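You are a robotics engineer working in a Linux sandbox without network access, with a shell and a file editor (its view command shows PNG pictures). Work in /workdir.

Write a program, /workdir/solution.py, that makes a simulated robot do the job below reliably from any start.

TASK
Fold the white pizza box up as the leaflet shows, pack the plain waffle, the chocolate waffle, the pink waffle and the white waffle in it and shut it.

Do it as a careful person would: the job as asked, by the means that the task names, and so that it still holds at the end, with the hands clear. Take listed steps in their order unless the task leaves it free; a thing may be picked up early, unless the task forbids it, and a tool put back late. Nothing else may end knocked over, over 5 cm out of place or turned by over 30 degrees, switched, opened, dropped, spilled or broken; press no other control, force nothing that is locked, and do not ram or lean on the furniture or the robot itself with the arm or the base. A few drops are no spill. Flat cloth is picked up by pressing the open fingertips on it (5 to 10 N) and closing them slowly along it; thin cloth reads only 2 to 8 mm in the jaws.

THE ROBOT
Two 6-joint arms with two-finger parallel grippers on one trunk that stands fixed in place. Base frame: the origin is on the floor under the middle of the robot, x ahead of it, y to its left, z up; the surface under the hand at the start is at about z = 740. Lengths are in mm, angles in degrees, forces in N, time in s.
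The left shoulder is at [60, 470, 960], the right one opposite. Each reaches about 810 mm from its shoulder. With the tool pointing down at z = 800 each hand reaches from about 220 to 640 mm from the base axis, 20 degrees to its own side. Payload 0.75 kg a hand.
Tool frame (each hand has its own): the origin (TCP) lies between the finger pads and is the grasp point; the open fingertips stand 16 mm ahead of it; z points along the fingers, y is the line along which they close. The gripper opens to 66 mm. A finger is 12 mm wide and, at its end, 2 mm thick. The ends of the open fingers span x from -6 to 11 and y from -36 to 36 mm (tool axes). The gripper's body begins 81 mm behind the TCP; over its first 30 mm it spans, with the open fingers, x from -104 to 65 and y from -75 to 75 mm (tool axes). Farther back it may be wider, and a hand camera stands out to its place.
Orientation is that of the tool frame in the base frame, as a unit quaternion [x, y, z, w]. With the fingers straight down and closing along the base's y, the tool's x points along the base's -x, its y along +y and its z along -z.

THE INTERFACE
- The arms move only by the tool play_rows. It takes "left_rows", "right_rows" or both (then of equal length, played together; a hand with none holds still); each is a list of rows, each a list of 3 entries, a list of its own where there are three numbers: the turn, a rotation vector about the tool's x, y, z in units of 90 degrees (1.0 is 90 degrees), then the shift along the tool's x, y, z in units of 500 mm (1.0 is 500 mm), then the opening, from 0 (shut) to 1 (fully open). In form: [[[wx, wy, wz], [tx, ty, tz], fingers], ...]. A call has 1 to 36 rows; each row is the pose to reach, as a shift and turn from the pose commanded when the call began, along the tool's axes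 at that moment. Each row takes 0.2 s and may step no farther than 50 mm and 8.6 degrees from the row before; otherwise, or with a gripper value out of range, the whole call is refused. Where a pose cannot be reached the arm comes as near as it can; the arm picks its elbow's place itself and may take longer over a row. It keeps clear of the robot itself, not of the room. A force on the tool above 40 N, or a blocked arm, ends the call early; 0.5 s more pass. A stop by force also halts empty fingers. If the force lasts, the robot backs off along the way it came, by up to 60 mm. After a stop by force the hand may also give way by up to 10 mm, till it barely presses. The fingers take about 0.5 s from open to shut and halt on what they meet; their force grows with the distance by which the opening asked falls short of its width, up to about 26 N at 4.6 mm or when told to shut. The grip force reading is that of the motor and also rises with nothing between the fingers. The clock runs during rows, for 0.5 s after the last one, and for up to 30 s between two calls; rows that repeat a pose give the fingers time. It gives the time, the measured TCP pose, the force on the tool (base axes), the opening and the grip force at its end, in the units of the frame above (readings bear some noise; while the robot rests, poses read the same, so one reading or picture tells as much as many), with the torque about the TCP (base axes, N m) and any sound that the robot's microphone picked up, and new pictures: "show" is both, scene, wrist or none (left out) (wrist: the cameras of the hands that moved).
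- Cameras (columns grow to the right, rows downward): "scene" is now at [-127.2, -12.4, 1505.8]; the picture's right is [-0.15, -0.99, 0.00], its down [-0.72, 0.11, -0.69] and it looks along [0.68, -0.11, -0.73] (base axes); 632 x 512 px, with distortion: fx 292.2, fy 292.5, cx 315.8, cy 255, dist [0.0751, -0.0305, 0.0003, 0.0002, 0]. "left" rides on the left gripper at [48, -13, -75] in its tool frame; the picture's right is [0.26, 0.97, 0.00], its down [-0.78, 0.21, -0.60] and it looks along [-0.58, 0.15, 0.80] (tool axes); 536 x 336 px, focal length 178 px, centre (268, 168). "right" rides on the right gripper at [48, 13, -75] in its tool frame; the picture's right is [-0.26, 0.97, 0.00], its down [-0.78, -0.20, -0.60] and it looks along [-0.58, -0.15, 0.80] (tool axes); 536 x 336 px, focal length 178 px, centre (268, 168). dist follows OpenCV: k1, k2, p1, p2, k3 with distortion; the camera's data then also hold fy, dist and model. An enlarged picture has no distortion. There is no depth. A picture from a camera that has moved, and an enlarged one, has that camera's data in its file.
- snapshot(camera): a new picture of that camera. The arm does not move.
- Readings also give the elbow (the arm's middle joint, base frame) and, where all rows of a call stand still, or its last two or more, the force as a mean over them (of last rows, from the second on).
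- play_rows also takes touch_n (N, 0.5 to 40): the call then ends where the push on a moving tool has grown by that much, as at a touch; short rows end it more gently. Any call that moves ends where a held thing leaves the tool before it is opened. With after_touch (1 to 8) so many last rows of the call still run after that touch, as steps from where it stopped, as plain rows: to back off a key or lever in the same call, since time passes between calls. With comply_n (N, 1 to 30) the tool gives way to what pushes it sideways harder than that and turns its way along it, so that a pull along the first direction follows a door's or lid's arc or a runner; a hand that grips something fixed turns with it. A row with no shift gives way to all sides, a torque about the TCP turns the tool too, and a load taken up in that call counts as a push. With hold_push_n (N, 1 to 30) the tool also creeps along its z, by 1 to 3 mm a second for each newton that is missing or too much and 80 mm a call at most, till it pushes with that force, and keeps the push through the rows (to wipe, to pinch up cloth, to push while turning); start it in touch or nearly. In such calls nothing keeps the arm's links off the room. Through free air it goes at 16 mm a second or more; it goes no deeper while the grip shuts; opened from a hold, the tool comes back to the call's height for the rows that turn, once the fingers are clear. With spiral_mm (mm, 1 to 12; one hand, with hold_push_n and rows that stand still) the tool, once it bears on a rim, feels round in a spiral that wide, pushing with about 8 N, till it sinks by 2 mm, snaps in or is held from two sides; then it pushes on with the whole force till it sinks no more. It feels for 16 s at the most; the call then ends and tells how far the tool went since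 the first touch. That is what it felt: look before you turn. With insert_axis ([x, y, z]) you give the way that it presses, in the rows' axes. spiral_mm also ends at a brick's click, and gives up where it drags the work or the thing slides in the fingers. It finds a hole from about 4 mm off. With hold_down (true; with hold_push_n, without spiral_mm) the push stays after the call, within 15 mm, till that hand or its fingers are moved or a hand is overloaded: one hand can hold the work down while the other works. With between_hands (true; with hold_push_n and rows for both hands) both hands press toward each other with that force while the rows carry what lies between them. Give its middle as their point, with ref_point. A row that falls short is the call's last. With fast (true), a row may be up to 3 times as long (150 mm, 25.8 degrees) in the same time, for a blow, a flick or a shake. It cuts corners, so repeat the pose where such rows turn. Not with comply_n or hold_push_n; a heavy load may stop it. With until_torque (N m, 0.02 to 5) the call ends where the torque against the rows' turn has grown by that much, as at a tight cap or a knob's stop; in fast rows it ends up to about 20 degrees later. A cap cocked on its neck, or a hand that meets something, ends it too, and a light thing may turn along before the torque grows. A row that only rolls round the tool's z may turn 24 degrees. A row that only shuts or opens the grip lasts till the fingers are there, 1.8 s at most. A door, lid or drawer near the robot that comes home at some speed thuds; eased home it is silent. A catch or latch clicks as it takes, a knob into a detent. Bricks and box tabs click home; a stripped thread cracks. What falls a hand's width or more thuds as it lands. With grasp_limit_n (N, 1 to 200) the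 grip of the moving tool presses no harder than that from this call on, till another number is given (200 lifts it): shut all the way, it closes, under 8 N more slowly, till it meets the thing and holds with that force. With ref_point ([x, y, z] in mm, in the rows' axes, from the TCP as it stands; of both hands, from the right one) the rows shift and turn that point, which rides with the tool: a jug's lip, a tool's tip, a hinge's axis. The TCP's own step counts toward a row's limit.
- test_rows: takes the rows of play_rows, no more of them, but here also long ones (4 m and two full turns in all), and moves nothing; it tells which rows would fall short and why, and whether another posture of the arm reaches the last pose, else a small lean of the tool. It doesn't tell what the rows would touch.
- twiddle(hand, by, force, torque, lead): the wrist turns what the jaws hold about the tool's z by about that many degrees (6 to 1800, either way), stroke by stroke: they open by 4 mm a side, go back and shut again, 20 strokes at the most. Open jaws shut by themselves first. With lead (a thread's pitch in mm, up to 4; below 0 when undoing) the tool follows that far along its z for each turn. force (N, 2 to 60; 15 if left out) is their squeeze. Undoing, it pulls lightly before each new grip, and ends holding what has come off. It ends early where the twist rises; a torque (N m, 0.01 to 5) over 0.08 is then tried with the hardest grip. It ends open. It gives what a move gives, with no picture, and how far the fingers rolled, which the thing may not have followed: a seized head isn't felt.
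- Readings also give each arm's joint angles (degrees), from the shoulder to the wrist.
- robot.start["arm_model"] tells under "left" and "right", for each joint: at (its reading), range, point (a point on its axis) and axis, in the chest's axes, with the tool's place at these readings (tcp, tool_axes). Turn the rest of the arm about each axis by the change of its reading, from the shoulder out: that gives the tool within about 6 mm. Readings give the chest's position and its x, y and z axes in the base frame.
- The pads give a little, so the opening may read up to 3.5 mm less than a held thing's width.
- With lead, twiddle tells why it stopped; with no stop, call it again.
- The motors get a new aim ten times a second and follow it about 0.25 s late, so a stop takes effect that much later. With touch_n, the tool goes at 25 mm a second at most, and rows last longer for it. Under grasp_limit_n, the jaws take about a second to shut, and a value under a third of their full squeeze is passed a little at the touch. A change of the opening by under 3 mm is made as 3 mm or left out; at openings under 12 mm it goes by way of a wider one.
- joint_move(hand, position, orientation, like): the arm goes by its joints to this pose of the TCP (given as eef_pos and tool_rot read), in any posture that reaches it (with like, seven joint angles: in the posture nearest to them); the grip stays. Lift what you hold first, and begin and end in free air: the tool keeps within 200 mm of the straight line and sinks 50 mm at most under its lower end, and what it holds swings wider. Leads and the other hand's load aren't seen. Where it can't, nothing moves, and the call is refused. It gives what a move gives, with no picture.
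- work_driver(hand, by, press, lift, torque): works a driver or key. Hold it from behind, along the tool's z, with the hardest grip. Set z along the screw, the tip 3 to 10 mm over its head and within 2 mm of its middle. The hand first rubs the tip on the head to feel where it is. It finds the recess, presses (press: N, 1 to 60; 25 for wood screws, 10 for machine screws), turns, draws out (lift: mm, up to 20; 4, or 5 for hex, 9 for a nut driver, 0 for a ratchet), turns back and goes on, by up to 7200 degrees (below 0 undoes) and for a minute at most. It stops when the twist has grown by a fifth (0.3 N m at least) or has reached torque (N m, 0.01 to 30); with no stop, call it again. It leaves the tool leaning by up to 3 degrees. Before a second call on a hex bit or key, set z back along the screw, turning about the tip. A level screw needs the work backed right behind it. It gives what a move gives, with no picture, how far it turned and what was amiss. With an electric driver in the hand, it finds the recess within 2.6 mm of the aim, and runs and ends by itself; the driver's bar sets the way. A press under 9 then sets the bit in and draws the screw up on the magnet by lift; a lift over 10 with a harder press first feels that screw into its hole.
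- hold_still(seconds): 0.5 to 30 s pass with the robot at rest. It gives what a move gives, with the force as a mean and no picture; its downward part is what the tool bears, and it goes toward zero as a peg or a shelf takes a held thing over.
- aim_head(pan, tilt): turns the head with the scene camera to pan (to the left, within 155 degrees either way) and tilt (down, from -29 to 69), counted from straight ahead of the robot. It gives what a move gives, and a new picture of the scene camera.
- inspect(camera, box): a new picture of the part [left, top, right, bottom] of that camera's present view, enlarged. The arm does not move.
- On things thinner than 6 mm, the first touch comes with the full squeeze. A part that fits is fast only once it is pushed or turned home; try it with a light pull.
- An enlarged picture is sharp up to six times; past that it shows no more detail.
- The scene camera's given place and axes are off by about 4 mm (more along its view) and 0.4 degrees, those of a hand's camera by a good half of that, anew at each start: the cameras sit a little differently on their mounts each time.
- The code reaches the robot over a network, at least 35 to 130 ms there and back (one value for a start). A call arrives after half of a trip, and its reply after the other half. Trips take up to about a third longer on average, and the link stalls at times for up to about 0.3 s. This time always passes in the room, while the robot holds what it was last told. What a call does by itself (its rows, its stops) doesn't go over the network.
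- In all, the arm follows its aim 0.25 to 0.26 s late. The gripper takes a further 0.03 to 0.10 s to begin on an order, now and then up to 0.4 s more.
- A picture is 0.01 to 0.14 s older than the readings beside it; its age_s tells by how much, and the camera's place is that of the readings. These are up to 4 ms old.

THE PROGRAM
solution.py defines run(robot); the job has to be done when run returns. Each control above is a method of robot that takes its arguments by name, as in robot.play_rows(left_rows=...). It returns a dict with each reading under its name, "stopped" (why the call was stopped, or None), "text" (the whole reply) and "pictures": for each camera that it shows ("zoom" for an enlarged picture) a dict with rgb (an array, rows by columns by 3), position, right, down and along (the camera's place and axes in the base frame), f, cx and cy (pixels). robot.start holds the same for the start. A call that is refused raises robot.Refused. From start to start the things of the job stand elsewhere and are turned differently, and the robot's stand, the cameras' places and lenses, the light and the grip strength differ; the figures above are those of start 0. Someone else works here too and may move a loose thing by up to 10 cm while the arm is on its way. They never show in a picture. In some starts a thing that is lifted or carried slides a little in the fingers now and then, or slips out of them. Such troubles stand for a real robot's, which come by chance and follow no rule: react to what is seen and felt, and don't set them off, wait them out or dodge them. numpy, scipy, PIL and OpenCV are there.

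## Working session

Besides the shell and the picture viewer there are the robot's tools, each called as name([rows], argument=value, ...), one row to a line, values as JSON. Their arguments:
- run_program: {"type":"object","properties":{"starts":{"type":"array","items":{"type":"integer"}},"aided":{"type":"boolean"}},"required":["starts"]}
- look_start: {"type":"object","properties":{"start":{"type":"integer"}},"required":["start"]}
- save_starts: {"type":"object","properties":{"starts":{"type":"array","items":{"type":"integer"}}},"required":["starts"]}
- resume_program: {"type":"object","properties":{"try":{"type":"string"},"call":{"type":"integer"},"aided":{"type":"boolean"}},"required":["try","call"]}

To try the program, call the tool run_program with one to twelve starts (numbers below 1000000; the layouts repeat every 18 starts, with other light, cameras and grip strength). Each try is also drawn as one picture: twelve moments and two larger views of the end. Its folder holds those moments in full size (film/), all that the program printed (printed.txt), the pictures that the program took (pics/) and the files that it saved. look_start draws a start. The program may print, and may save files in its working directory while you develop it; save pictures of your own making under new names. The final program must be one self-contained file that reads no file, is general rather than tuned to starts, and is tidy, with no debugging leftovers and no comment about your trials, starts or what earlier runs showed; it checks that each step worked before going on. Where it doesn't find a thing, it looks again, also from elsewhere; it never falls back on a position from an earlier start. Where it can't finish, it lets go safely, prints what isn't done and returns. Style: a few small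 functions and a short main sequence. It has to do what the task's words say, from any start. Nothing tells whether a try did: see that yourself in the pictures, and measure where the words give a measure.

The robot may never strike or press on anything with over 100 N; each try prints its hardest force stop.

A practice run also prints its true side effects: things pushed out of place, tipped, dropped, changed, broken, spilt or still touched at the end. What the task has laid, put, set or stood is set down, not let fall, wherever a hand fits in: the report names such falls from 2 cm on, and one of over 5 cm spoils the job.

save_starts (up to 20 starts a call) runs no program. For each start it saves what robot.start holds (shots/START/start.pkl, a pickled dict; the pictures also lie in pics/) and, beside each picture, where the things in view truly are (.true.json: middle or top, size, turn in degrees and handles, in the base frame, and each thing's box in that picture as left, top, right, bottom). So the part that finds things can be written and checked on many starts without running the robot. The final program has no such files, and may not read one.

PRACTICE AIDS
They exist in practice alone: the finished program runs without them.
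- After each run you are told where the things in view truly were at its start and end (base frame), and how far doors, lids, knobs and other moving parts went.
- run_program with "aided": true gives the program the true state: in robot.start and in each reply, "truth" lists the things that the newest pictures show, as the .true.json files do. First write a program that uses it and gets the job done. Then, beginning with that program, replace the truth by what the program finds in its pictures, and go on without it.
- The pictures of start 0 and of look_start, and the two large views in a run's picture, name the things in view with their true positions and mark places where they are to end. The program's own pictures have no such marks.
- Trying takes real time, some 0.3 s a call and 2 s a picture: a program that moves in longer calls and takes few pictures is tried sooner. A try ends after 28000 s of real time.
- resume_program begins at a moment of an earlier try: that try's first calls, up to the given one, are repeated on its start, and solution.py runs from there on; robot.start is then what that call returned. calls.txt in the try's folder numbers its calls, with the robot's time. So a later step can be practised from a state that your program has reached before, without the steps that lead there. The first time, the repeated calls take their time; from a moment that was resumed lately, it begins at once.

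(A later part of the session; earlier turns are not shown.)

```bash
cd /workdir; cat src/09_*.py src/10_*.py
```

```text
# ---------------------------------------------------------------- folding a panel

# A panel's length; where along its crease it may be pinched, and where pushed; the angles that it is carried through
# and the fingertip's distance from the crease at each; how stiff it is; how long it is held; the least it must keep.
Fold = namedtuple("Fold", "length grips places angles radii strength dwell enough")
FOLDS = {
    "side": Fold(50.5, (0, 30, -30, 55, -55), (45, -45), (5, 9, 48, 90, 150), (59, 46, 42, 41, 38), 1, 10, 77),
    "ear": Fold(None, (), (0,), (-70, -38, 90, 155), (49, 49, 45, 44), 0.4, 0.5, 75),
    "front": Fold(55, (), (0, 30, -30), (5, 9, 48, 86), (72, 48, 44, 42), 1.4, 3, None),
    "liner": Fold(48, (0,), (), (), (), None, None, None),
    "wing": Fold(42, (0, 15, -15), (0, 20, -20), (5, 9, 48, 90, 170), (51, 37, 33, 32, 32), 1, 2, 86),
    "flap": Fold(41, (0, 15, -15), (0, 20, -20), (5, 9, 48, 90, 122), (50, 36, 32, 32, 31), 1, 2, 56),
}
FLOOR_SPOTS = [(0, 30, 0), (0, -30, 0), (0, 62, 0), (0, -62, 0), (40, 50, 0), (-40, 50, 0), (40, -50, 0), (-40, -50, 0)]
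LID_SPOTS = [(0, 200, 0), (0, 170, 0), (30, 200, 0), (-30, 200, 0)]
# the hand's tilt, with its outer finger just clear of the table; its grip; its push inward, which keeps that finger on the edge
PINCHES = [(-2.4, 15, 5), (-2.4, 17, 8), (-2.7, 13, 6)]


def fold_of(name):
    return FOLDS[name.split()[-1]]


def pinching(box, name, along, lean, finger, tilt, inset, width, clear=0):
    """The pose of a hand whose inner fingertip stands just inside a panel's crease."""
    crease, out, _ = box.crease(name, along)
    R = turn(np.cross(out, UP), tilt) @ turn(out, lean) @ attitude(-UP, finger * out)
    return crease - inset * out + (CARD / 2 + clear + droop(R)) * UP - R @ fingertip(-finger, width), R


def plan_pinch(rig, box, name, tried=0):
    """The cost, the arm and its stance for a pinch; after misses other places along the crease are preferred."""
    fold, card, wide = fold_of(name), box.rims(), min(fold_of(name).length + 17, OPEN)

    def cost(arm, along, lean, finger):
        poses = [(*pinching(box, name, along, lean, finger, tilt, 5, wide), wide) for tilt in (-3, 15, 30, 38, 46)]
        rank = (fold.grips.index(along) - tried // 2) % len(fold.grips)
        return abs(lean - (0, 10, -10, 0)[tried // 3]) + 3 * rank + awkwardness(arm, poses, card, room=25)
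    return cheapest((cost(*choice), *choice) for choice in product(rig.arms, fold.grips, range(-30, 31, 5), (-1, 1)))


def pinch_up(rig, box, name, tried):
    """One fingertip pins the card just inside a flat panel's crease, the other meets the panel's edge and takes it up.

    Tells whether the edge stayed on the finger to the end.
    """
    arm, *stance = feasible(plan_pinch(rig, box, name, tried))
    level, squeeze, shove = PINCHES[tried % 3]
    if box.folds[name] > 5 and tried % 4 < 3:
        level = -1
    length, inward = fold_of(name).length, -shove * box.crease(name)[1]
    wide = min(length + 17, OPEN)
    inset = wide - length - 5.5
    hand = lambda tilt, width, clear=0: pinching(box, name, *stance, tilt, inset, width, clear)
    come_down(rig, arm, *hand(level, wide), wide)
    press(rig, arm, 24)
    down = arm.aim[3]
    rig.move(arm, (*hand(level, length + inset - 3), length + inset - 3, down + inward))
    rig.grip(arm, 0, squeeze)
    if arm.width < length - 2:
        raise Trouble("the finger has missed the edge")
    push = lambda tilt: down * np.interp(tilt, (25, 46), (1, 0.6)) + inward * np.interp(tilt, (8, 20), (1, 0))
    tilts = np.r_[level + 2, level + 5, np.linspace(7, np.clip(51 - box.folds[name], 36, 46), 9)]
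    with suppress(Slip):
        rig.move(arm, *[(*hand(tilt, arm.width - tilt / 10), 0, push(tilt)) for tilt in tilts], pace=45)
    (p, R), held = arm.pose(), length - 9 < arm.width < length + 5
    rig.move(arm, (p, R, arm.width + 1, FREE), (p + 4 * UP,), (p + 10 * UP, R, wide), hand(0, wide, 14), pace=12, grasp_limit_n=200)
    rise(rig, arm)
    return held


def lift(rig, box, name, least=15):
    """Breaks a flat panel's crease, so that a finger gets under it."""
    held = []

    def act(tried):
        to_station(rig, box, name)
        held.append(pinch_up(rig, box.for_work_on(name), name, tried))
    achieve(rig, box, f"get the {name} off the table", lambda: box.folds[name] > (6 if any(held) else least), act,
            [{name: angle} for angle in range(0, 44, 4)], 10)


def plan_sweep(rig, box, name):
    """The cost of sweeping a panel round, the arm for it with its steps, and the other hand's pose."""
    fold, box = fold_of(name), box.for_work_on(name)
    spots = box.point(LID_SPOTS, "lid") if PANELS[name][0] == "lid" else box.point(FLOOR_SPOTS)
    first = max(fold.angles[0], box.folds[name] - 34) if "ear" in name else fold.angles[0]
    course = np.r_[first, np.linspace(first + 4, fold.angles[-1], int((fold.angles[-1] - first) / 8) + 1)]
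    reach = np.interp(course, fold.angles, fold.radii)
    climb = np.interp(course, (-5, 60), (-7, 8)) * ("ear" in name)    # rubbing upward keeps an ear's corner off the floor
    shove = np.interp(course, (5, 9, 45, 85), (0, 5, 5, 0)) * ("ear" not in name)    # keeps the edge from sliding down the finger

    def option(arm, along):
        crease, out, up = box.crease(name, along)
        spokes = [c * out + s * up for c, s in zip(*polar(course))]
        fronts = [c * up - s * out for c, s in zip(*polar(course))]
        points = [crease + r * spoke - 3.5 * front + z * UP for r, spoke, front, z in zip(reach, spokes, fronts, climb)]
        level = lambda v: unit(v * (1, 1, 0) + 1e-3 * out)
        behind = [[10 * level(-front), level(spoke) * np.interp(angle, (30, 90), (25, 0)) * ("ear" in name)]
                  for angle, spoke, front in zip(course, spokes, fronts)]
        cost, poses = approach(arm, box, points, behind)
        if cost > 200:
            return (cost,)
        more, pinning = pin(rig.other(arm), box, spots, bulk_along(arm, poses))
        pushes = np.array(fronts) * (fold.strength * (1.3 * np.maximum(course, 0) + 29) / reach)[:, None] - np.outer(shove, out)
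        return cost + more + 3 * fold.places.index(along), arm, [(*pose, 0, push) for pose, push in zip(poses, pushes)], pinning
    return cheapest(option(*choice) for choice in product(rig.arms, fold.places))


def sweep(rig, box, name):
    """One hand pins the box, the other comes from behind a panel and carries it well past its place."""
    arm, path, pinning = feasible(plan_sweep(rig, box, name))
    other = rig.other(arm)
    come_down(rig, other, *pinning, 0)
    press(rig, other, 20)
    come_down(rig, arm, *path[0][:2], 0)
    rig.move(arm, path[1], (), pace=4)
    carry(rig, {arm: path[1:]})
    rig.call("hold_still", seconds=fold_of(name).dwell)
    rig.move(arm, *[(p, R, 0, FREE) for p, R, *_ in path[-2:len(path) // 3:-2]], pace=12)
    rise(rig, arm)
    rise(rig, other)


def outcomes(name):
    """How a panel may stand after a sweep, which also bends back the ears that hang on it."""
    ears = riders(name)[1:]
    return [{name: angle} | dict.fromkeys(ears, -bent) for angle in range(-48 * ("ear" in name), 120, 4)
            for bent in range(0, 1 + 48 * bool(ears and angle > 50), 12)]


def fold_in(rig, box, name):
    def act(tried):
        if tried and "ear" not in name:
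            with suppress(Trouble):
                lift(rig, box, name, 13 + 3 * tried)
        to_station(rig, box, name)
        sweep(rig, box, name)
    achieve(rig, box, f"fold the {name}", lambda: box.folds[name] > fold_of(name).enough, act, outcomes(name))


# ---------------------------------------------------------------- the front wall

# steps; y and z of the inner fingertip; the hand's lean and opening; its push, and the slope of the liner that takes it
ROLL = course_of([(0, -189, 5, 34, 0, 0, 20), (2, -177, 7, 35, 0, 0, 20), (5, -165, 26, 40, 0, 0.7, 40),
                  (8, -148, 45, 38, 0, 1.2, 65), (11, -127, 61, 36, 0, 1.7, 90), (14, -105, 70, 35, 0, 2.2, 115),
                  (17, -84, 73, 34, 0, 2.7, 135), (21, -80, 73, 36, 66, 3, 135), (24, -78, 73, 50, 60, 3, 135),
                  (27, -70, 72, 48, 44, 3.5, 140), (30, -59, 68, 43, 40, 4.5, 160), (33, -52, 58, 31, 40, 6, 180),
                  (36, -50, 48, 20, 37, 6.5, 185), (39, -52, 38, 10, 33, 6.5, 185), (42, -55, 28, 3, 29, 7, 175),
                  (45, -59, 20, 0, 24, 7, 165), (48, -62, 13, 0, 20, 4, 160), (54, -72, 12, 0, 8.5, 0, 160)])


def plan_ridge(arm, box, along, other):
    """The cost and the pose of pressing on the front wall, with the fingers' end level and as far as may be across it."""
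    card, ridge = box.rims(), box.point((along, -76, 56.5))
    poses = [tip_at(ridge, leaning(*each)) for each in product(range(0, 360, 6), range(14, 51, 6), (-90, 90))]
    return cheapest((awkwardness(arm, [(p, R), (p + 45 * UP, R)], card, other, 36) + 40 * abs(R[:, 0] @ box.way(X)) + 20 * abs(R[2, 1]), (p, R))
                    for p, R in poses)


def plan_roll(rig, box):
    """The cost of rolling the front wall, the arm for it with its steps, and the other hand's pose on the ridge."""
    def steps(along, aside, finger):
        for y, z, lean, width, push, slope in ROLL:
            R = turn(box.way(Y), aside) @ turn(box.way(X), lean) @ attitude(-UP, finger * box.way(Y))
            tip = box.point((along, y, max(z, CARD + droop(R))))
            yield tip - R @ fingertip(finger, width), R, width, push * box.way(vec(0, *polar(slope)[::-1]))

    def option(along):
        cost, arm, *stance = cheapest((abs(aside) + awkwardness(arm, list(steps(along, aside, finger))[::3]), arm, aside, finger)
                                      for arm, aside, finger in product(rig.arms, range(-30, 31, 10), (-1, 1)))
        if cost > 200:
            return (cost,)
        path = list(steps(along, *stance))
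        more, pressing = plan_ridge(rig.other(arm), box.folded(**LOCKED), -85 * np.sign(along), bulk_along(arm, path[-1:]))
        return cost + more, arm, path, pressing
    return cheapest(map(option, (-22, 22)))


def roll_over(rig, box, arm, path):
    """One finger carries the liner up and over, the other stands the front wall up from outside; they end pinching both."""
    other = rig.other(arm)
    pinning, = feasible(pin(other, box, box.point([(0, 20, 0), (0, 40, 0), (0, 60, 0)]), bulk_along(arm, path)))
    come_down(rig, other, *pinning, 0)
    press(rig, other, 20)
    pinned = other.aim
    come_down(rig, arm, *path[0][:3])
    carry(rig, {arm: path[:-6]}, 8)
    try:
        rig.move(arm, *path[-6:], (None, None, 0), (), pace=12, grasp_limit_n=200)
    except Slip:
        regain(rig, {arm: [path[-1], (None, None, 0), ()], other: [pinned]})
    for _ in range(9):
        if arm.width > 11:    # the liner rubs on the ears, and gives a little with each new grip
            eased = arm.aim[0] + 3 * UP * (arm.lag()[2] < -1)
            regain(rig, {arm: [(eased, None, arm.width + 3), (None, None, 0), (), (), ()], other: [pinned]})
    if not 5 < arm.width < 12.5:
        raise Trouble("the front wall has not rolled over")
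    rise(rig, other)


def click_tabs(rig, box, arm, p, R):
    """The other hand presses on the ridge of the pinched wall, and the pinch is eased until the tabs find their slots."""
    other, inward = rig.other(arm), box.way(Y)
    rig.jump(other, other.above(*other.aim[:2], 30, 80), other.aim[1])
    come_down(rig, other, p + 10 * UP, R, 0, 40)
    for offset in (0.5, -2, 3, -1):
        ridge = p + inward * (offset + (arm.tip() - box.point((0, -76, 0))) @ inward)
        rig.move(other, (ridge + 10 * UP,), (ridge + 6 * UP,), (), pace=3)
        ridge += inward * (other.lag() @ inward)
        rig.move(other, (ridge + 6 * UP,), (ridge + 2 * UP,), pace=2)
        for force in (7, 14, 19, 24):
            rig.move(other, (ridge - force / 10 * UP, None, None, -force * UP), (), pace=2)
            for width in (11, 0) if force > 10 else ():
                if not rig.clicks:
                    rig.grip(arm, width)
            if rig.clicks or other.lag()[2] > 8:
                break
        rig.move(other, (ridge, None, None, FREE), (ridge + 10 * UP,), pace=3)
        if rig.clicks:
            break
    rise(rig, other, 30)


def lock_front(rig, box):
    def ready():
        """Sides that lean out would hold the ears up in the liner's way."""
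        return min(box.folds["left side"], box.folds["right side"]) > 82 and plan_roll(rig, box.folded(floor=0))[0] < 100

    def act(tried):
        rig.clicks, curl = 0, box.folds["front"] + box.folds["ledge"] + box.folds["liner"]
        if curl > 95 and box.folds["front"] < 30:
            return sweep(rig, box, "front")
        if curl < 55 and box.folds["front"] < 8:
            box.folds |= {"ledge": 0, "liner": 0}    # the liner's slope is hard to see, so only a pinch that holds counts
            lift(rig, box, "liner", 90)
        to_station(rig, box, "liner")
        with suppress(Trouble):
            achieve(rig, box, "square the sides", ready, lambda _: tow(rig, box, station(rig, box, "liner")), tries=2)
        flat = box.folded(floor=0)
        arm, path, pressing = feasible(plan_roll(rig, flat))
        roll_over(rig, flat, arm, path)
        if not rig.clicks:
            click_tabs(rig, flat, arm, *pressing)
        rig.move(arm, (None, None, 30) if rig.clicks else (arm.aim[0] - 10 * flat.way(Y), None, OPEN), (), (), (), ())
        rise(rig, arm)
    achieve(rig, box, "lock the front wall", lambda: rig.clicks > 0 and box.locked(), act, [LOCKED] + LOOSE, 7)


# ---------------------------------------------------------------- raising and shutting the lid

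# steps; back wall, lid; the fingertip's distance from the lid's crease
RAISE = course_of([(0, 14, 8, 118), (2, 25, 14, 118), (6, 42, 24, 118), (9, 60, 24, 90), (13, 88, 20, 70)])
LOWER = course_of([(0, 14, 0, 118), (3, 32, 0, 118), (6, 44, 24, 118), (9, 58, 26, 85), (12, 72, 28, 60), (15, 89, 35, 62),
                   (20, 90, 65, 62)])
# steps; lid, flap; the lean of the hand; its opening
TUCK = course_of([(0, 64, 45, 35, 38), (3, 66, 76, 35, 38), (9, 69, 108, 35, 38), (12, 73, 114, 35, 37), (18, 79, 110, 35, 36),
                  (21, 80, 70, 22, 44), (24, 85, 42, 14, 49), (27, 92, 22, 10, 52)])
AJAR = [{"back": back, "lid": lid} for back in range(0, 91, 6) for lid in range(0, 96, 8) if lid < back + 16]
SHUT = {"back": 88, "lid": 92, "flap": 88}


def hands_at(rig, box):
    """The arm on the side of the front wall, and the arm behind the lid."""
    return rig.arms if box.way(Y)[1] < 0 else rig.arms[::-1]


def from_behind(arm, box, course):
    """The poses in which shut fingertips push the back wall and the lid through a course."""
    def poses(aside, roll):
        for back, lid, reach in course:
            c, s = polar(max(back + lid, 60))
            point = Box(box.pose, back=back, lid=lid).point((0, 277.2, -1.5), "lid") - (147.9 - reach) * box.way(vec(0, c, s))
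            yield tip_at(point, turn(box.way(Y), aside) @ leaning(box.pose[2] - 90, 46, roll))
    return list(poses(*easiest(product(range(-30, 31, 10), (-90, 90)),
                               lambda *c: abs(c[0]) / 2 + awkwardness(arm, list(poses(*c))[::2]))))


def swing_up(rig, box):
    """One hand tips the tray by its front wall, so that the other gets under the lid and swings it up."""
    holder, arm = hands_at(rig, box)
    grip = lambda aside, finger: (box.point((0, -76, 40)), turn(box.way(Y), aside) @ attitude(-UP, finger * box.way(Y)))
    p, R = grip(*easiest(product(range(-30, 31, 10), (-1, 1)), lambda *c: abs(c[0]) + awkwardness(holder, [grip(*c)])))
    path = from_behind(arm, box, RAISE)
    come_down(rig, holder, p, R, 40)
    rig.grip(holder, 0)
    if not 5 < holder.width < 12:
        raise Trouble("the front wall is not between the fingers")
    come_down(rig, arm, path[0][0] + 80 * box.way(Y), path[0][1], 0)
    edge, tilt = box.point((0, -80.5, 0)), turn(box.way(X), 17)
    rig.move(holder, (edge + tilt @ (p - edge) + 2 * UP, tilt @ R), (), pace=3)
    rig.move(arm, path[0], (), pace=12)
    rig.move(holder, (p, R, None, -4 * UP), (), pace=3)
    rig.move(arm, *path, pace=14)
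    rig.move(arm, *path[:5:-1], (path[3][0] + 80 * box.way(Y),), pace=20)
    rise(rig, arm)
    rig.move(holder, (None, None, None, FREE))
    rig.grip(holder, 30)
    rise(rig, holder)


def raise_lid(rig, box):
    achieve(rig, box, "raise the back wall", lambda: box.folds["back"] > 22, lambda _: swing_up(rig, box), AJAR)


def tuck_lid(rig, box):
    """One hand lowers the lid and then backs the box, while the other tucks the flap in behind the front wall."""
    front, rear = hands_at(rig, box)

    def tucking(aside, finger):
        for lid, flap, lean, width in TUCK:
            stage = Box(box.pose, back=88, lid=lid, flap=flap)
            R = turn(box.way(Y), aside) @ turn(box.way(X), lean) @ attitude(-UP, -finger * box.way(Y))
            push = stage.way(UP, "flap") * 0.13 * max(flap - 60, 0) * (lean == 35)
            yield stage.point((0, 302.2, -0.5), "flap") - R @ fingertip(finger, width), R, width, push
    stance = easiest(product(range(-30, 31, 10), (-1, 1)), lambda *c: abs(c[0]) + awkwardness(front, list(tucking(*c))[::3]))
    tuck = list(tucking(*stance))
    lower = from_behind(rear, box, LOWER[int(np.clip((box.folds["back"] - 18) / 6, 0, 2)):])
    come_down(rig, front, *tip_at(box.point((0, -76.5, 54.5)), tuck[0][1]), 0)
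    press(rig, front, 5)
    come_down(rig, rear, lower[0][0] + 50 * box.way(Y), lower[0][1], 0, 80)
    rig.move(rear, lower[0], pace=14)
    carry(rig, {rear: [(*pose, 0, FREE) for pose in lower]}, 4)
    rig.move(front, (None, None, None, FREE), (front.aim[0] + box.way(vec(0, -40, 25)),),
             (tuck[0][0] + box.way(vec(0, -30, 15)), None, tuck[0][2]), tuck[0], pace=15)
    carry(rig, {front: tuck[:4]})
    stop, R = tip_at(box.point((0, 83, 38)), lower[-1][1])
    rig.move(rear, (tip_at(box.point((0, 45, 95)), R)[0], None, None, FREE), (stop + box.way(vec(0, 20, 35)),),
             (stop + 14 * box.way(Y),), (stop,), (), pace=10)
    carry(rig, {front: tuck[3:], rear: [(stop, R, 0, -box.way(Y) * (push @ box.way(Y))) for *_, push in tuck[3:]]})
    rig.move(rear, (stop + 25 * box.way(Y), None, None, FREE))
    rise(rig, rear)
    rise(rig, front)
```

run_program(starts=[122,140,158,118,109,116,117,119,120,121,105,114])

```text
start 122: the program ran to its end; ended at 1475 s after 721 calls; force stops 0; side effects: none; picture: runs/074_start122/film.png
truly, at the start (base frame, mm): white pizza box middle [383.0, 198.0, 741.0], turned -173.0 degrees; plain waffle middle [764.0, -264.0, 760.0], turned 96.0 degrees; white pizza box inside top [384.0, 196.0, 743.0], turned -173.0 degrees; chocolate waffle middle [680.0, -268.0, 760.0], turned 89.0 degrees; pink waffle middle [596.0, -273.0, 760.0], turned 95.0 degrees; white waffle middle [512.0, -277.0, 760.0], turned 91.0 degrees; amplifier chassis middle [465.0, -715.0, 796.0], turned -90.0 degrees; white pizza box right back ear middle [266.0, 79.0, 741.0], turned to 0.0 degrees (shut 90.0, open 0.0); white pizza box right lid wing middle [289.0, -22.0, 741.0], turned to 0.0 degrees (shut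 90.0, open 0.0); white pizza box right side middle [253.0, 182.0, 741.0], turned to 0.0 degrees (shut 90.0, open 0.0); white pizza box back wall middle [396.0, 94.0, 741.0], turned to -0.0 degrees (shut 90.0, open 0.0); white pizza box lid middle [409.0, -4.0, 741.0], turned to 0.0 degrees (shut 90.0, open 0.0); small valve middle [310.0, -495.0, 778.0], turned -90.0 degrees; white pizza box right front ear middle [240.0, 286.0, 741.0], turned to -0.0 degrees (shut 90.0, open 0.0); small valve middle [400.0, -468.0, 778.0], turned -90.0 degrees; white pizza box lid flap middle [420.0, -98.0, 741.0], turned to 0.0 degrees (shut 90.0, open 0.0)
truly, at the end (base frame, mm): white pizza box middle [377.0, -79.0, 741.0], turned 1.0 degrees; plain waffle middle [332.0, -103.0, 753.0], turned 0.0 degrees; white pizza box inside top [377.0, -77.0, 743.0], turned 1.0 degrees; chocolate waffle middle [423.0, -39.0, 753.0], turned -179.0 degrees; pink waffle middle [334.0, -38.0, 753.0], turned -1.0 degrees; white waffle middle [419.0, -103.0, 753.0], turned 1.0 degrees; small valve middle [310.0, -395.0, 778.0], turned -90.0 degrees; small valve middle [310.0, -445.0, 778.0], turned -90.0 degrees; power valve middle [400.0, -403.0, 792.0], turned -90.0 degrees; small valve middle [310.0, -495.0, 778.0], turned -90.0 degrees; ball castor middle [332.0, 418.0, 753.0], turned -90.0 degrees; small valve middle [400.0, -468.0, 778.0], turned -90.0 degrees; small valve block middle [310.0, -445.0, 748.0], turned -90.0 degrees; wheel unit middle [332.0, 486.0, 769.0], turned -90.0 degrees; power valve middle [465.0, -403.0, 792.0], turned -90.0 degrees; rectifier valve middle [465.0, -468.0, 792.0], turned -90.0 degrees
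truly, parts that move: white pizza box right back ear turns from 90 (shut) to 0 (open) degrees: 0 at the start, -27.9 to 158.4 on the way, 89.5 at the end; white pizza box right lid wing turns from 90 (shut) to 0 (open) degrees: 0 at the start, 0 to 172 on the way, 99.2 at the end; white pizza box right side turns from 90 (shut) to 0 (open) degrees: 0 at the start, 0 to 146.7 on the way, 90 at the end; white pizza box back wall turns from 90 (shut) to 0 (open) degrees: -0 at the start, -0.2 to 90.5 on the way, 87.6 at the end; white pizza box lid turns from 90 (shut) to 0 (open) degrees: 0 at the start, -1.1 to 93.2 on the way, 93.2 at the end; white pizza box right front ear turns from 90 (shut) to 0 (open) degrees: -0 at the start, -27.9 to 156 on the way, 89.6 at the end; white pizza box lid flap turns from 90 (shut) to 0 (open) degrees: 0 at the start, 0 to 124.6 on the way, 86.5 at the end; white pizza box inner wall turns from 90 (shut) to 0 (open) degrees: -0 at the start, -0.2 to 109.4 on the way, 96.7 at the end
END t=1471 calls=721 retries=['get left side off x2', 'get right side off x2', 'get left wing off x2', 'get flap off table x2', 'pack all waffles x8']

start 140: the program ran to its end; ended at 1549 s after 781 calls; force stops 2, the hardest at 40 N; side effects: none; picture: runs/074_start140/film.png
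truly, at the start (base frame, mm): white pizza box middle [383.0, 198.0, 741.0], turned -173.0 degrees; plain waffle middle [764.0, -264.0, 760.0], turned 96.0 degrees; white pizza box inside top [384.0, 196.0, 743.0], turned -173.0 degrees; chocolate waffle middle [680.0, -268.0, 760.0], turned 89.0 degrees; pink waffle middle [596.0, -273.0, 760.0], turned 95.0 degrees; white waffle middle [512.0, -277.0, 760.0], turned 91.0 degrees; white pizza box back wall middle [396.0, 94.0, 741.0], turned to -0.0 degrees (shut 90.0, open 0.0); white pizza box right back ear middle [266.0, 79.0, 741.0], turned to 0.0 degrees (shut 90.0, open 0.0); white pizza box lid middle [409.0, -4.0, 741.0], turned to 0.0 degrees (shut 90.0, open 0.0); white pizza box right lid wing middle [289.0, -22.0, 741.0], turned to 0.0 degrees (shut 90.0, open 0.0); white pizza box right side middle [253.0, 182.0, 741.0], turned to 0.0 degrees (shut 90.0, open 0.0); amplifier chassis middle [465.0, -715.0, 796.0], turned -90.0 degrees; white pizza box lid flap middle [420.0, -98.0, 741.0], turned to 0.0 degrees (shut 90.0, open 0.0); white pizza box left back ear middle [527.0, 111.0, 741.0], turned to 0.0 degrees (shut 90.0, open 0.0); white pizza box left lid wing middle [529.0, 8.0, 741.0], turned to 0.0 degrees (shut 90.0, open 0.0); white pizza box left side middle [514.0, 214.0, 741.0], turned to 0.0 degrees (shut 90.0, open 0.0)
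truly, at the end (base frame, mm): white pizza box middle [377.0, -74.0, 741.0], turned -1.0 degrees; plain waffle middle [332.0, -100.0, 753.0], turned -1.0 degrees; white pizza box inside top [377.0, -73.0, 743.0], turned -1.0 degrees; chocolate waffle middle [423.0, -33.0, 753.0], turned -180.0 degrees; pink waffle middle [334.0, -35.0, 753.0], turned -1.0 degrees; white waffle middle [421.0, -99.0, 753.0], turned 0.0 degrees; small valve middle [310.0, -395.0, 778.0], turned -90.0 degrees; small valve middle [310.0, -445.0, 778.0], turned -90.0 degrees; power valve middle [400.0, -403.0, 792.0], turned -90.0 degrees; small valve middle [310.0, -495.0, 778.0], turned -90.0 degrees; small valve block middle [310.0, -445.0, 748.0], turned -90.0 degrees; ball castor middle [332.0, 418.0, 753.0], turned -90.0 degrees; small valve middle [400.0, -468.0, 778.0], turned -90.0 degrees; wheel unit middle [332.0, 486.0, 769.0], turned -90.0 degrees; power valve middle [465.0, -403.0, 792.0], turned -90.0 degrees; rectifier valve middle [465.0, -468.0, 792.0], turned -90.0 degrees
truly, parts that move: white pizza box back wall turns from 90 (shut) to 0 (open) degrees: -0 at the start, -0.8 to 90.5 on the way, 89.1 at the end; white pizza box right back ear turns from 90 (shut) to 0 (open) degrees: 0 at the start, -27.9 to 158.2 on the way, 89.5 at the end; white pizza box lid turns from 90 (shut) to 0 (open) degrees: 0 at the start, -1.3 to 91.9 on the way, 91.9 at the end; white pizza box right lid wing turns from 90 (shut) to 0 (open) degrees: 0 at the start, 0 to 172 on the way, 99.2 at the end; white pizza box right side turns from 90 (shut) to 0 (open) degrees: 0 at the start, 0 to 146.3 on the way, 89.9 at the end; white pizza box lid flap turns from 90 (shut) to 0 (open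) degrees: 0 at the start, 0 to 127.8 on the way, 88.2 at the end; white pizza box left back ear turns from 90 (shut) to 0 (open) degrees: 0 at the start, -25.8 to 158.3 on the way, 89.5 at the end; white pizza box left lid wing turns from 90 (shut) to 0 (open) degrees: 0 at the start, 0 to 172 on the way, 98.6 at the end
END t=1547 calls=781 retries=['get left side off x2', 'get right side off x2', 'lock front wall x2', 'get right wing off x2', 'get flap off table x2', 'pack all waffles x8']

start 158: the program ran to its end; ended at 1745 s after 857 calls; force stops 0; side effects: none; picture: runs/074_start158/film.png
truly, at the start (base frame, mm): white pizza box middle [383.0, 198.0, 741.0], turned -173.0 degrees; plain waffle middle [764.0, -264.0, 760.0], turned 96.0 degrees; white pizza box inside top [384.0, 196.0, 743.0], turned -173.0 degrees; chocolate waffle middle [680.0, -268.0, 760.0], turned 89.0 degrees; pink waffle middle [596.0, -273.0, 760.0], turned 95.0 degrees; white waffle middle [512.0, -277.0, 760.0], turned 91.0 degrees; white pizza box back wall middle [396.0, 94.0, 741.0], turned to -0.0 degrees (shut 90.0, open 0.0); white pizza box right back ear middle [266.0, 79.0, 741.0], turned to 0.0 degrees (shut 90.0, open 0.0); white pizza box lid middle [409.0, -4.0, 741.0], turned to 0.0 degrees (shut 90.0, open 0.0); white pizza box right lid wing middle [289.0, -22.0, 741.0], turned to 0.0 degrees (shut 90.0, open 0.0); white pizza box right side middle [253.0, 182.0, 741.0], turned to 0.0 degrees (shut 90.0, open 0.0); white pizza box left back ear middle [527.0, 111.0, 741.0], turned to 0.0 degrees (shut 90.0, open 0.0); white pizza box lid flap middle [420.0, -98.0, 741.0], turned to 0.0 degrees (shut 90.0, open 0.0); white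 pizza box left lid wing middle [529.0, 8.0, 741.0], turned to 0.0 degrees (shut 90.0, open 0.0); white pizza box left side middle [514.0, 214.0, 741.0], turned to 0.0 degrees (shut 90.0, open 0.0); white pizza box front wall middle [371.0, 301.0, 741.0], turned to -0.0 degrees (shut 90.0, open 0.0)
truly, at the end (base frame, mm): white pizza box middle [378.0, -63.0, 741.0], turned -1.0 degrees; plain waffle middle [340.0, -93.0, 753.0], turned -1.0 degrees; white pizza box inside top [378.0, -61.0, 743.0], turned -1.0 degrees; chocolate waffle middle [421.0, -27.0, 753.0], turned 179.0 degrees; pink waffle middle [332.0, -18.0, 753.0], turned -2.0 degrees; white waffle middle [421.0, -89.0, 753.0], turned -1.0 degrees; small valve middle [310.0, -395.0, 778.0], turned -90.0 degrees; small valve middle [310.0, -445.0, 778.0], turned -90.0 degrees; power valve middle [400.0, -403.0, 792.0], turned -90.0 degrees; small valve middle [310.0, -495.0, 778.0], turned -90.0 degrees; ball castor middle [332.0, 418.0, 753.0], turned -90.0 degrees; small valve block middle [310.0, -445.0, 748.0], turned -90.0 degrees; small valve middle [400.0, -468.0, 778.0], turned -90.0 degrees; wheel unit middle [332.0, 486.0, 769.0], turned -90.0 degrees; power valve middle [465.0, -403.0, 792.0], turned -90.0 degrees; rectifier valve middle [465.0, -468.0, 792.0], turned -90.0 degrees
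truly, parts that move: white pizza box back wall turns from 90 (shut) to 0 (open) degrees: -0 at the start, -0.4 to 90.5 on the way, 87.5 at the end; white pizza box right back ear turns from 90 (shut) to 0 (open) degrees: 0 at the start, -23.3 to 158.6 on the way, 89.5 at the end; white pizza box lid turns from 90 (shut) to 0 (open) degrees: 0 at the start, -0.9 to 92.6 on the way, 92.6 at the end; white pizza box right lid wing turns from 90 (shut) to 0 (open) degrees: 0 at the start, 0 to 172 on the way, 98 at the end; white pizza box right side turns from 90 (shut) to 0 (open) degrees: 0 at the start, 0 to 144.5 on the way, 89.7 at the end; white pizza box left back ear turns from 90 (shut) to 0 (open) degrees: 0 at the start, -25.8 to 156.8 on the way, 89.4 at the end; white pizza box lid flap turns from 90 (shut) to 0 (open) degrees: 0 at the start, 0 to 123 on the way, 87.1 at the end; white pizza box left lid wing turns from 90 (shut) to 0 (open) degrees: 0 at the start, 0 to 172 on the way, 98.5 at the end
END t=1742 calls=857 retries=['get left side off x2', 'get right side off x2', 'fold right front ear x2', 'get left wing off x2', 'get flap off table x2', 'pack all waffles x14']

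start 118: the program ran to its end; ended at 1424 s after 720 calls; force stops 1, the hardest at 40 N; side effects: none; picture: runs/074_start118/film.png
truly, at the start (base frame, mm): white pizza box middle [384.0, 179.0, 741.0], turned 175.0 degrees; plain waffle middle [435.0, -284.0, 760.0], turned -82.0 degrees; white pizza box inside top [383.0, 177.0, 743.0], turned 175.0 degrees; chocolate waffle middle [518.0, -277.0, 760.0], turned -89.0 degrees; pink waffle middle [602.0, -269.0, 760.0], turned -83.0 degrees; white waffle middle [686.0, -262.0, 760.0], turned -87.0 degrees; power valve middle [400.0, -403.0, 792.0], turned -90.0 degrees; white pizza box right back ear middle [244.0, 87.0, 741.0], turned to 0.0 degrees (shut 90.0, open 0.0); white pizza box lid flap middle [359.0, -118.0, 741.0], turned to 0.0 degrees (shut 90.0, open 0.0); small valve middle [310.0, -395.0, 778.0], turned -90.0 degrees; power valve middle [465.0, -403.0, 792.0], turned -90.0 degrees; white pizza box right side middle [252.0, 190.0, 741.0], turned to 0.0 degrees (shut 90.0, open 0.0); white pizza box back wall middle [375.0, 75.0, 741.0], turned to -0.0 degrees (shut 90.0, open 0.0); white pizza box right lid wing middle [246.0, -17.0, 741.0], turned to 0.0 degrees (shut 90.0, open 0.0); white pizza box lid middle [367.0, -24.0, 741.0], turned to 0.0 degrees (shut 90.0, open 0.0); small valve middle [310.0, -445.0, 778.0], turned -90.0 degrees
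truly, at the end (base frame, mm): white pizza box middle [385.0, -70.0, 741.0], turned -1.0 degrees; plain waffle middle [432.0, -33.0, 753.0], turned -1.0 degrees; white pizza box inside top [385.0, -69.0, 743.0], turned -1.0 degrees; chocolate waffle middle [347.0, -23.0, 753.0], turned 177.0 degrees; pink waffle middle [427.0, -97.0, 753.0], turned 179.0 degrees; white waffle middle [339.0, -97.0, 753.0], turned -180.0 degrees; small valve middle [310.0, -395.0, 778.0], turned -90.0 degrees; small valve middle [310.0, -445.0, 778.0], turned -90.0 degrees; power valve middle [400.0, -403.0, 792.0], turned -90.0 degrees; small valve middle [310.0, -495.0, 778.0], turned -90.0 degrees; small valve block middle [310.0, -445.0, 748.0], turned -90.0 degrees; small valve middle [400.0, -468.0, 778.0], turned -90.0 degrees; ball castor middle [332.0, 418.0, 753.0], turned -90.0 degrees; wheel unit middle [332.0, 486.0, 769.0], turned -90.0 degrees; power valve middle [465.0, -403.0, 792.0], turned -90.0 degrees; rectifier valve middle [465.0, -468.0, 792.0], turned -90.0 degrees
truly, parts that move: white pizza box right back ear turns from 90 (shut) to 0 (open) degrees: 0 at the start, -22 to 162 on the way, 89.4 at the end; white pizza box lid flap turns from 90 (shut) to 0 (open) degrees: 0 at the start, 0 to 128.8 on the way, 86.9 at the end; white pizza box right side turns from 90 (shut) to 0 (open) degrees: 0 at the start, 0 to 144 on the way, 89.6 at the end; white pizza box back wall turns from 90 (shut) to 0 (open) degrees: -0 at the start, -0.2 to 90.5 on the way, 87.5 at the end; white pizza box right lid wing turns from 90 (shut) to 0 (open) degrees: 0 at the start, 0 to 172 on the way, 99.2 at the end; white pizza box lid turns from 90 (shut) to 0 (open) degrees: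 0 at the start, -1 to 92.9 on the way, 92.9 at the end; white pizza box right front ear turns from 90 (shut) to 0 (open) degrees: -0 at the start, -22 to 155.6 on the way, 89.6 at the end; white pizza box inner wall turns from 90 (shut) to 0 (open) degrees: -0 at the start, -0.1 to 110 on the way, 92.7 at the end
END t=1420 calls=720 retries=['get left side off x2', 'get right side off x2', 'lock front wall x2', 'move box x2', 'pack all waffles x4']

start 109: the program ran to its end; ended at 1437 s after 714 calls; force stops 0; side effects: none; picture: runs/074_start109/film.png
truly, at the start (base frame, mm): white pizza box middle [396.0, 40.0, 741.0], turned 22.0 degrees; plain waffle middle [419.0, -281.0, 760.0], turned -82.0 degrees; white pizza box inside top [395.0, 41.0, 743.0], turned 22.0 degrees; chocolate waffle middle [503.0, -274.0, 760.0], turned -89.0 degrees; pink waffle middle [587.0, -267.0, 760.0], turned -83.0 degrees; white waffle middle [671.0, -260.0, 760.0], turned -87.0 degrees; power valve middle [400.0, -403.0, 792.0], turned -90.0 degrees; power valve middle [465.0, -403.0, 792.0], turned -90.0 degrees; small valve middle [310.0, -395.0, 778.0], turned -90.0 degrees; power valve middle [530.0, -403.0, 792.0], turned -90.0 degrees; rectifier valve middle [465.0, -468.0, 792.0], turned -90.0 degrees; small valve middle [400.0, -468.0, 778.0], turned -90.0 degrees; small valve middle [310.0, -445.0, 778.0], turned -90.0 degrees; valve block middle [465.0, -435.0, 748.0], turned -90.0 degrees; white pizza box left side middle [273.0, -9.0, 741.0], turned to 0.0 degrees (shut 90.0, open 0.0); power valve middle [530.0, -468.0, 792.0], turned -90.0 degrees
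truly, at the end (base frame, mm): white pizza box middle [377.0, -71.0, 741.0], turned 0.0 degrees; plain waffle middle [422.0, -31.0, 753.0], turned 0.0 degrees; white pizza box inside top [377.0, -69.0, 743.0], turned 0.0 degrees; chocolate waffle middle [335.0, -25.0, 753.0], turned 177.0 degrees; pink waffle middle [422.0, -96.0, 753.0], turned -180.0 degrees; white waffle middle [334.0, -100.0, 753.0], turned -178.0 degrees; small valve middle [310.0, -395.0, 778.0], turned -90.0 degrees; small valve middle [310.0, -445.0, 778.0], turned -90.0 degrees; power valve middle [400.0, -403.0, 792.0], turned -90.0 degrees; small valve middle [310.0, -495.0, 778.0], turned -90.0 degrees; small valve middle [400.0, -468.0, 778.0], turned -90.0 degrees; small valve block middle [310.0, -445.0, 748.0], turned -90.0 degrees; ball castor middle [332.0, 418.0, 753.0], turned -90.0 degrees; wheel unit middle [332.0, 486.0, 769.0], turned -90.0 degrees; power valve middle [465.0, -403.0, 792.0], turned -90.0 degrees; rectifier valve middle [465.0, -468.0, 792.0], turned -90.0 degrees
truly, parts that move: white pizza box left side turns from 90 (shut) to 0 (open) degrees: 0 at the start, 0 to 148.2 on the way, 89.5 at the end; white pizza box lid flap turns from 90 (shut) to 0 (open) degrees: 0 at the start, 0 to 126.4 on the way, 86.1 at the end; white pizza box left back ear turns from 90 (shut) to 0 (open) degrees: 0 at the start, -34.1 to 159.9 on the way, 89.4 at the end; white pizza box back wall turns from 90 (shut) to 0 (open) degrees: -0 at the start, -0.4 to 90.5 on the way, 87.6 at the end; white pizza box left front ear turns from 90 (shut) to 0 (open) degrees: -0 at the start, -34.2 to 159.8 on the way, 89.6 at the end; white pizza box front wall turns from 90 (shut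) to 0 (open) degrees: -0 at the start, -0.7 to 91.2 on the way, 89.5 at the end; white pizza box wall top turns from 90 (shut) to 0 (open) degrees: -0 at the start, -0 to 97.1 on the way, 80.7 at the end; white pizza box left lid wing turns from 90 (shut) to 0 (open) degrees: 0 at the start, 0 to 172 on the way, 99.8 at the end
END t=1434 calls=714 retries=['get right side off x2', 'get left side off x2', 'fold left side x4', 'pack all waffles x4']

start 116: the program ran to its end; ended at 1453 s after 718 calls; force stops 1, the hardest at 40 N; side effects: none; picture: runs/074_start116/film.png
truly, at the start (base frame, mm): white pizza box middle [436.0, 107.0, 741.0], turned 166.0 degrees; plain waffle middle [321.0, -315.0, 760.0], turned -84.0 degrees; white pizza box inside top [436.0, 106.0, 743.0], turned 166.0 degrees; chocolate waffle middle [405.0, -310.0, 760.0], turned -91.0 degrees; pink waffle middle [489.0, -306.0, 760.0], turned -85.0 degrees; white waffle middle [573.0, -301.0, 760.0], turned -89.0 degrees; white pizza box right back ear middle [283.0, 40.0, 741.0], turned to 0.0 degrees (shut 90.0, open 0.0); white pizza box back wall middle [410.0, 6.0, 741.0], turned to -0.0 degrees (shut 90.0, open 0.0); white pizza box right side middle [308.0, 140.0, 741.0], turned to 0.0 degrees (shut 90.0, open 0.0); white pizza box right lid wing middle [267.0, -62.0, 741.0], turned to 0.0 degrees (shut 90.0, open 0.0); white pizza box lid middle [385.0, -90.0, 741.0], turned to 0.0 degrees (shut 90.0, open 0.0); white pizza box right front ear middle [335.0, 242.0, 741.0], turned to -0.0 degrees (shut 90.0, open 0.0); white pizza box lid flap middle [362.0, -181.0, 741.0], turned to 0.0 degrees (shut 90.0, open 0.0); white pizza box front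 wall middle [462.0, 208.0, 741.0], turned to -0.0 degrees (shut 90.0, open 0.0); white pizza box left back ear middle [537.0, -26.0, 741.0], turned to 0.0 degrees (shut 90.0, open 0.0); waffle board middle [447.0, -308.0, 745.0], turned -87.0 degrees
truly, at the end (base frame, mm): white pizza box middle [379.0, -68.0, 741.0], turned -1.0 degrees; plain waffle middle [425.0, -29.0, 753.0], turned 0.0 degrees; white pizza box inside top [379.0, -66.0, 743.0], turned -1.0 degrees; chocolate waffle middle [335.0, -29.0, 753.0], turned 180.0 degrees; pink waffle middle [423.0, -94.0, 753.0], turned 179.0 degrees; white waffle middle [333.0, -93.0, 753.0], turned 180.0 degrees; power valve middle [350.0, -453.0, 792.0], turned -90.0 degrees; small valve middle [260.0, -445.0, 778.0], turned -90.0 degrees; power valve middle [415.0, -453.0, 792.0], turned -90.0 degrees; wheel unit middle [282.0, 436.0, 769.0], turned -90.0 degrees; small valve middle [260.0, -495.0, 778.0], turned -90.0 degrees; ball castor middle [282.0, 368.0, 753.0], turned -90.0 degrees; small valve middle [350.0, -518.0, 778.0], turned -90.0 degrees; wheel unit middle [282.0, 506.0, 769.0], turned -90.0 degrees; rectifier valve middle [415.0, -518.0, 792.0], turned -90.0 degrees; small valve middle [260.0, -545.0, 778.0], turned -90.0 degrees
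truly, parts that move: white pizza box right back ear turns from 90 (shut) to 0 (open) degrees: 0 at the start, -31 to 160.7 on the way, 89.5 at the end; white pizza box back wall turns from 90 (shut) to 0 (open) degrees: -0 at the start, -0.6 to 90.5 on the way, 87.7 at the end; white pizza box right side turns from 90 (shut) to 0 (open) degrees: 0 at the start, 0 to 147.5 on the way, 90 at the end; white pizza box right lid wing turns from 90 (shut) to 0 (open) degrees: 0 at the start, 0 to 172 on the way, 99.4 at the end; white pizza box lid turns from 90 (shut) to 0 (open) degrees: 0 at the start, -1.8 to 93.4 on the way, 93.4 at the end; white pizza box right front ear turns from 90 (shut) to 0 (open) degrees: -0 at the start, -31 to 156.3 on the way, 89.6 at the end; white pizza box lid flap turns from 90 (shut) to 0 (open) degrees: 0 at the start, 0 to 127.1 on the way, 86.4 at the end; white pizza box front wall turns from 90 (shut) to 0 (open) degrees: -0 at the start, -0.7 to 90.8 on the way, 89.5 at the end
END t=1449 calls=718 retries=['get right side off x2', 'get left side off x3', 'get right wing off x2', 'get left wing off x2', 'pack all waffles x4']

start 117: the program ran to its end; ended at 1464 s after 742 calls; force stops 0; side effects: none; picture: runs/074_start117/film.png
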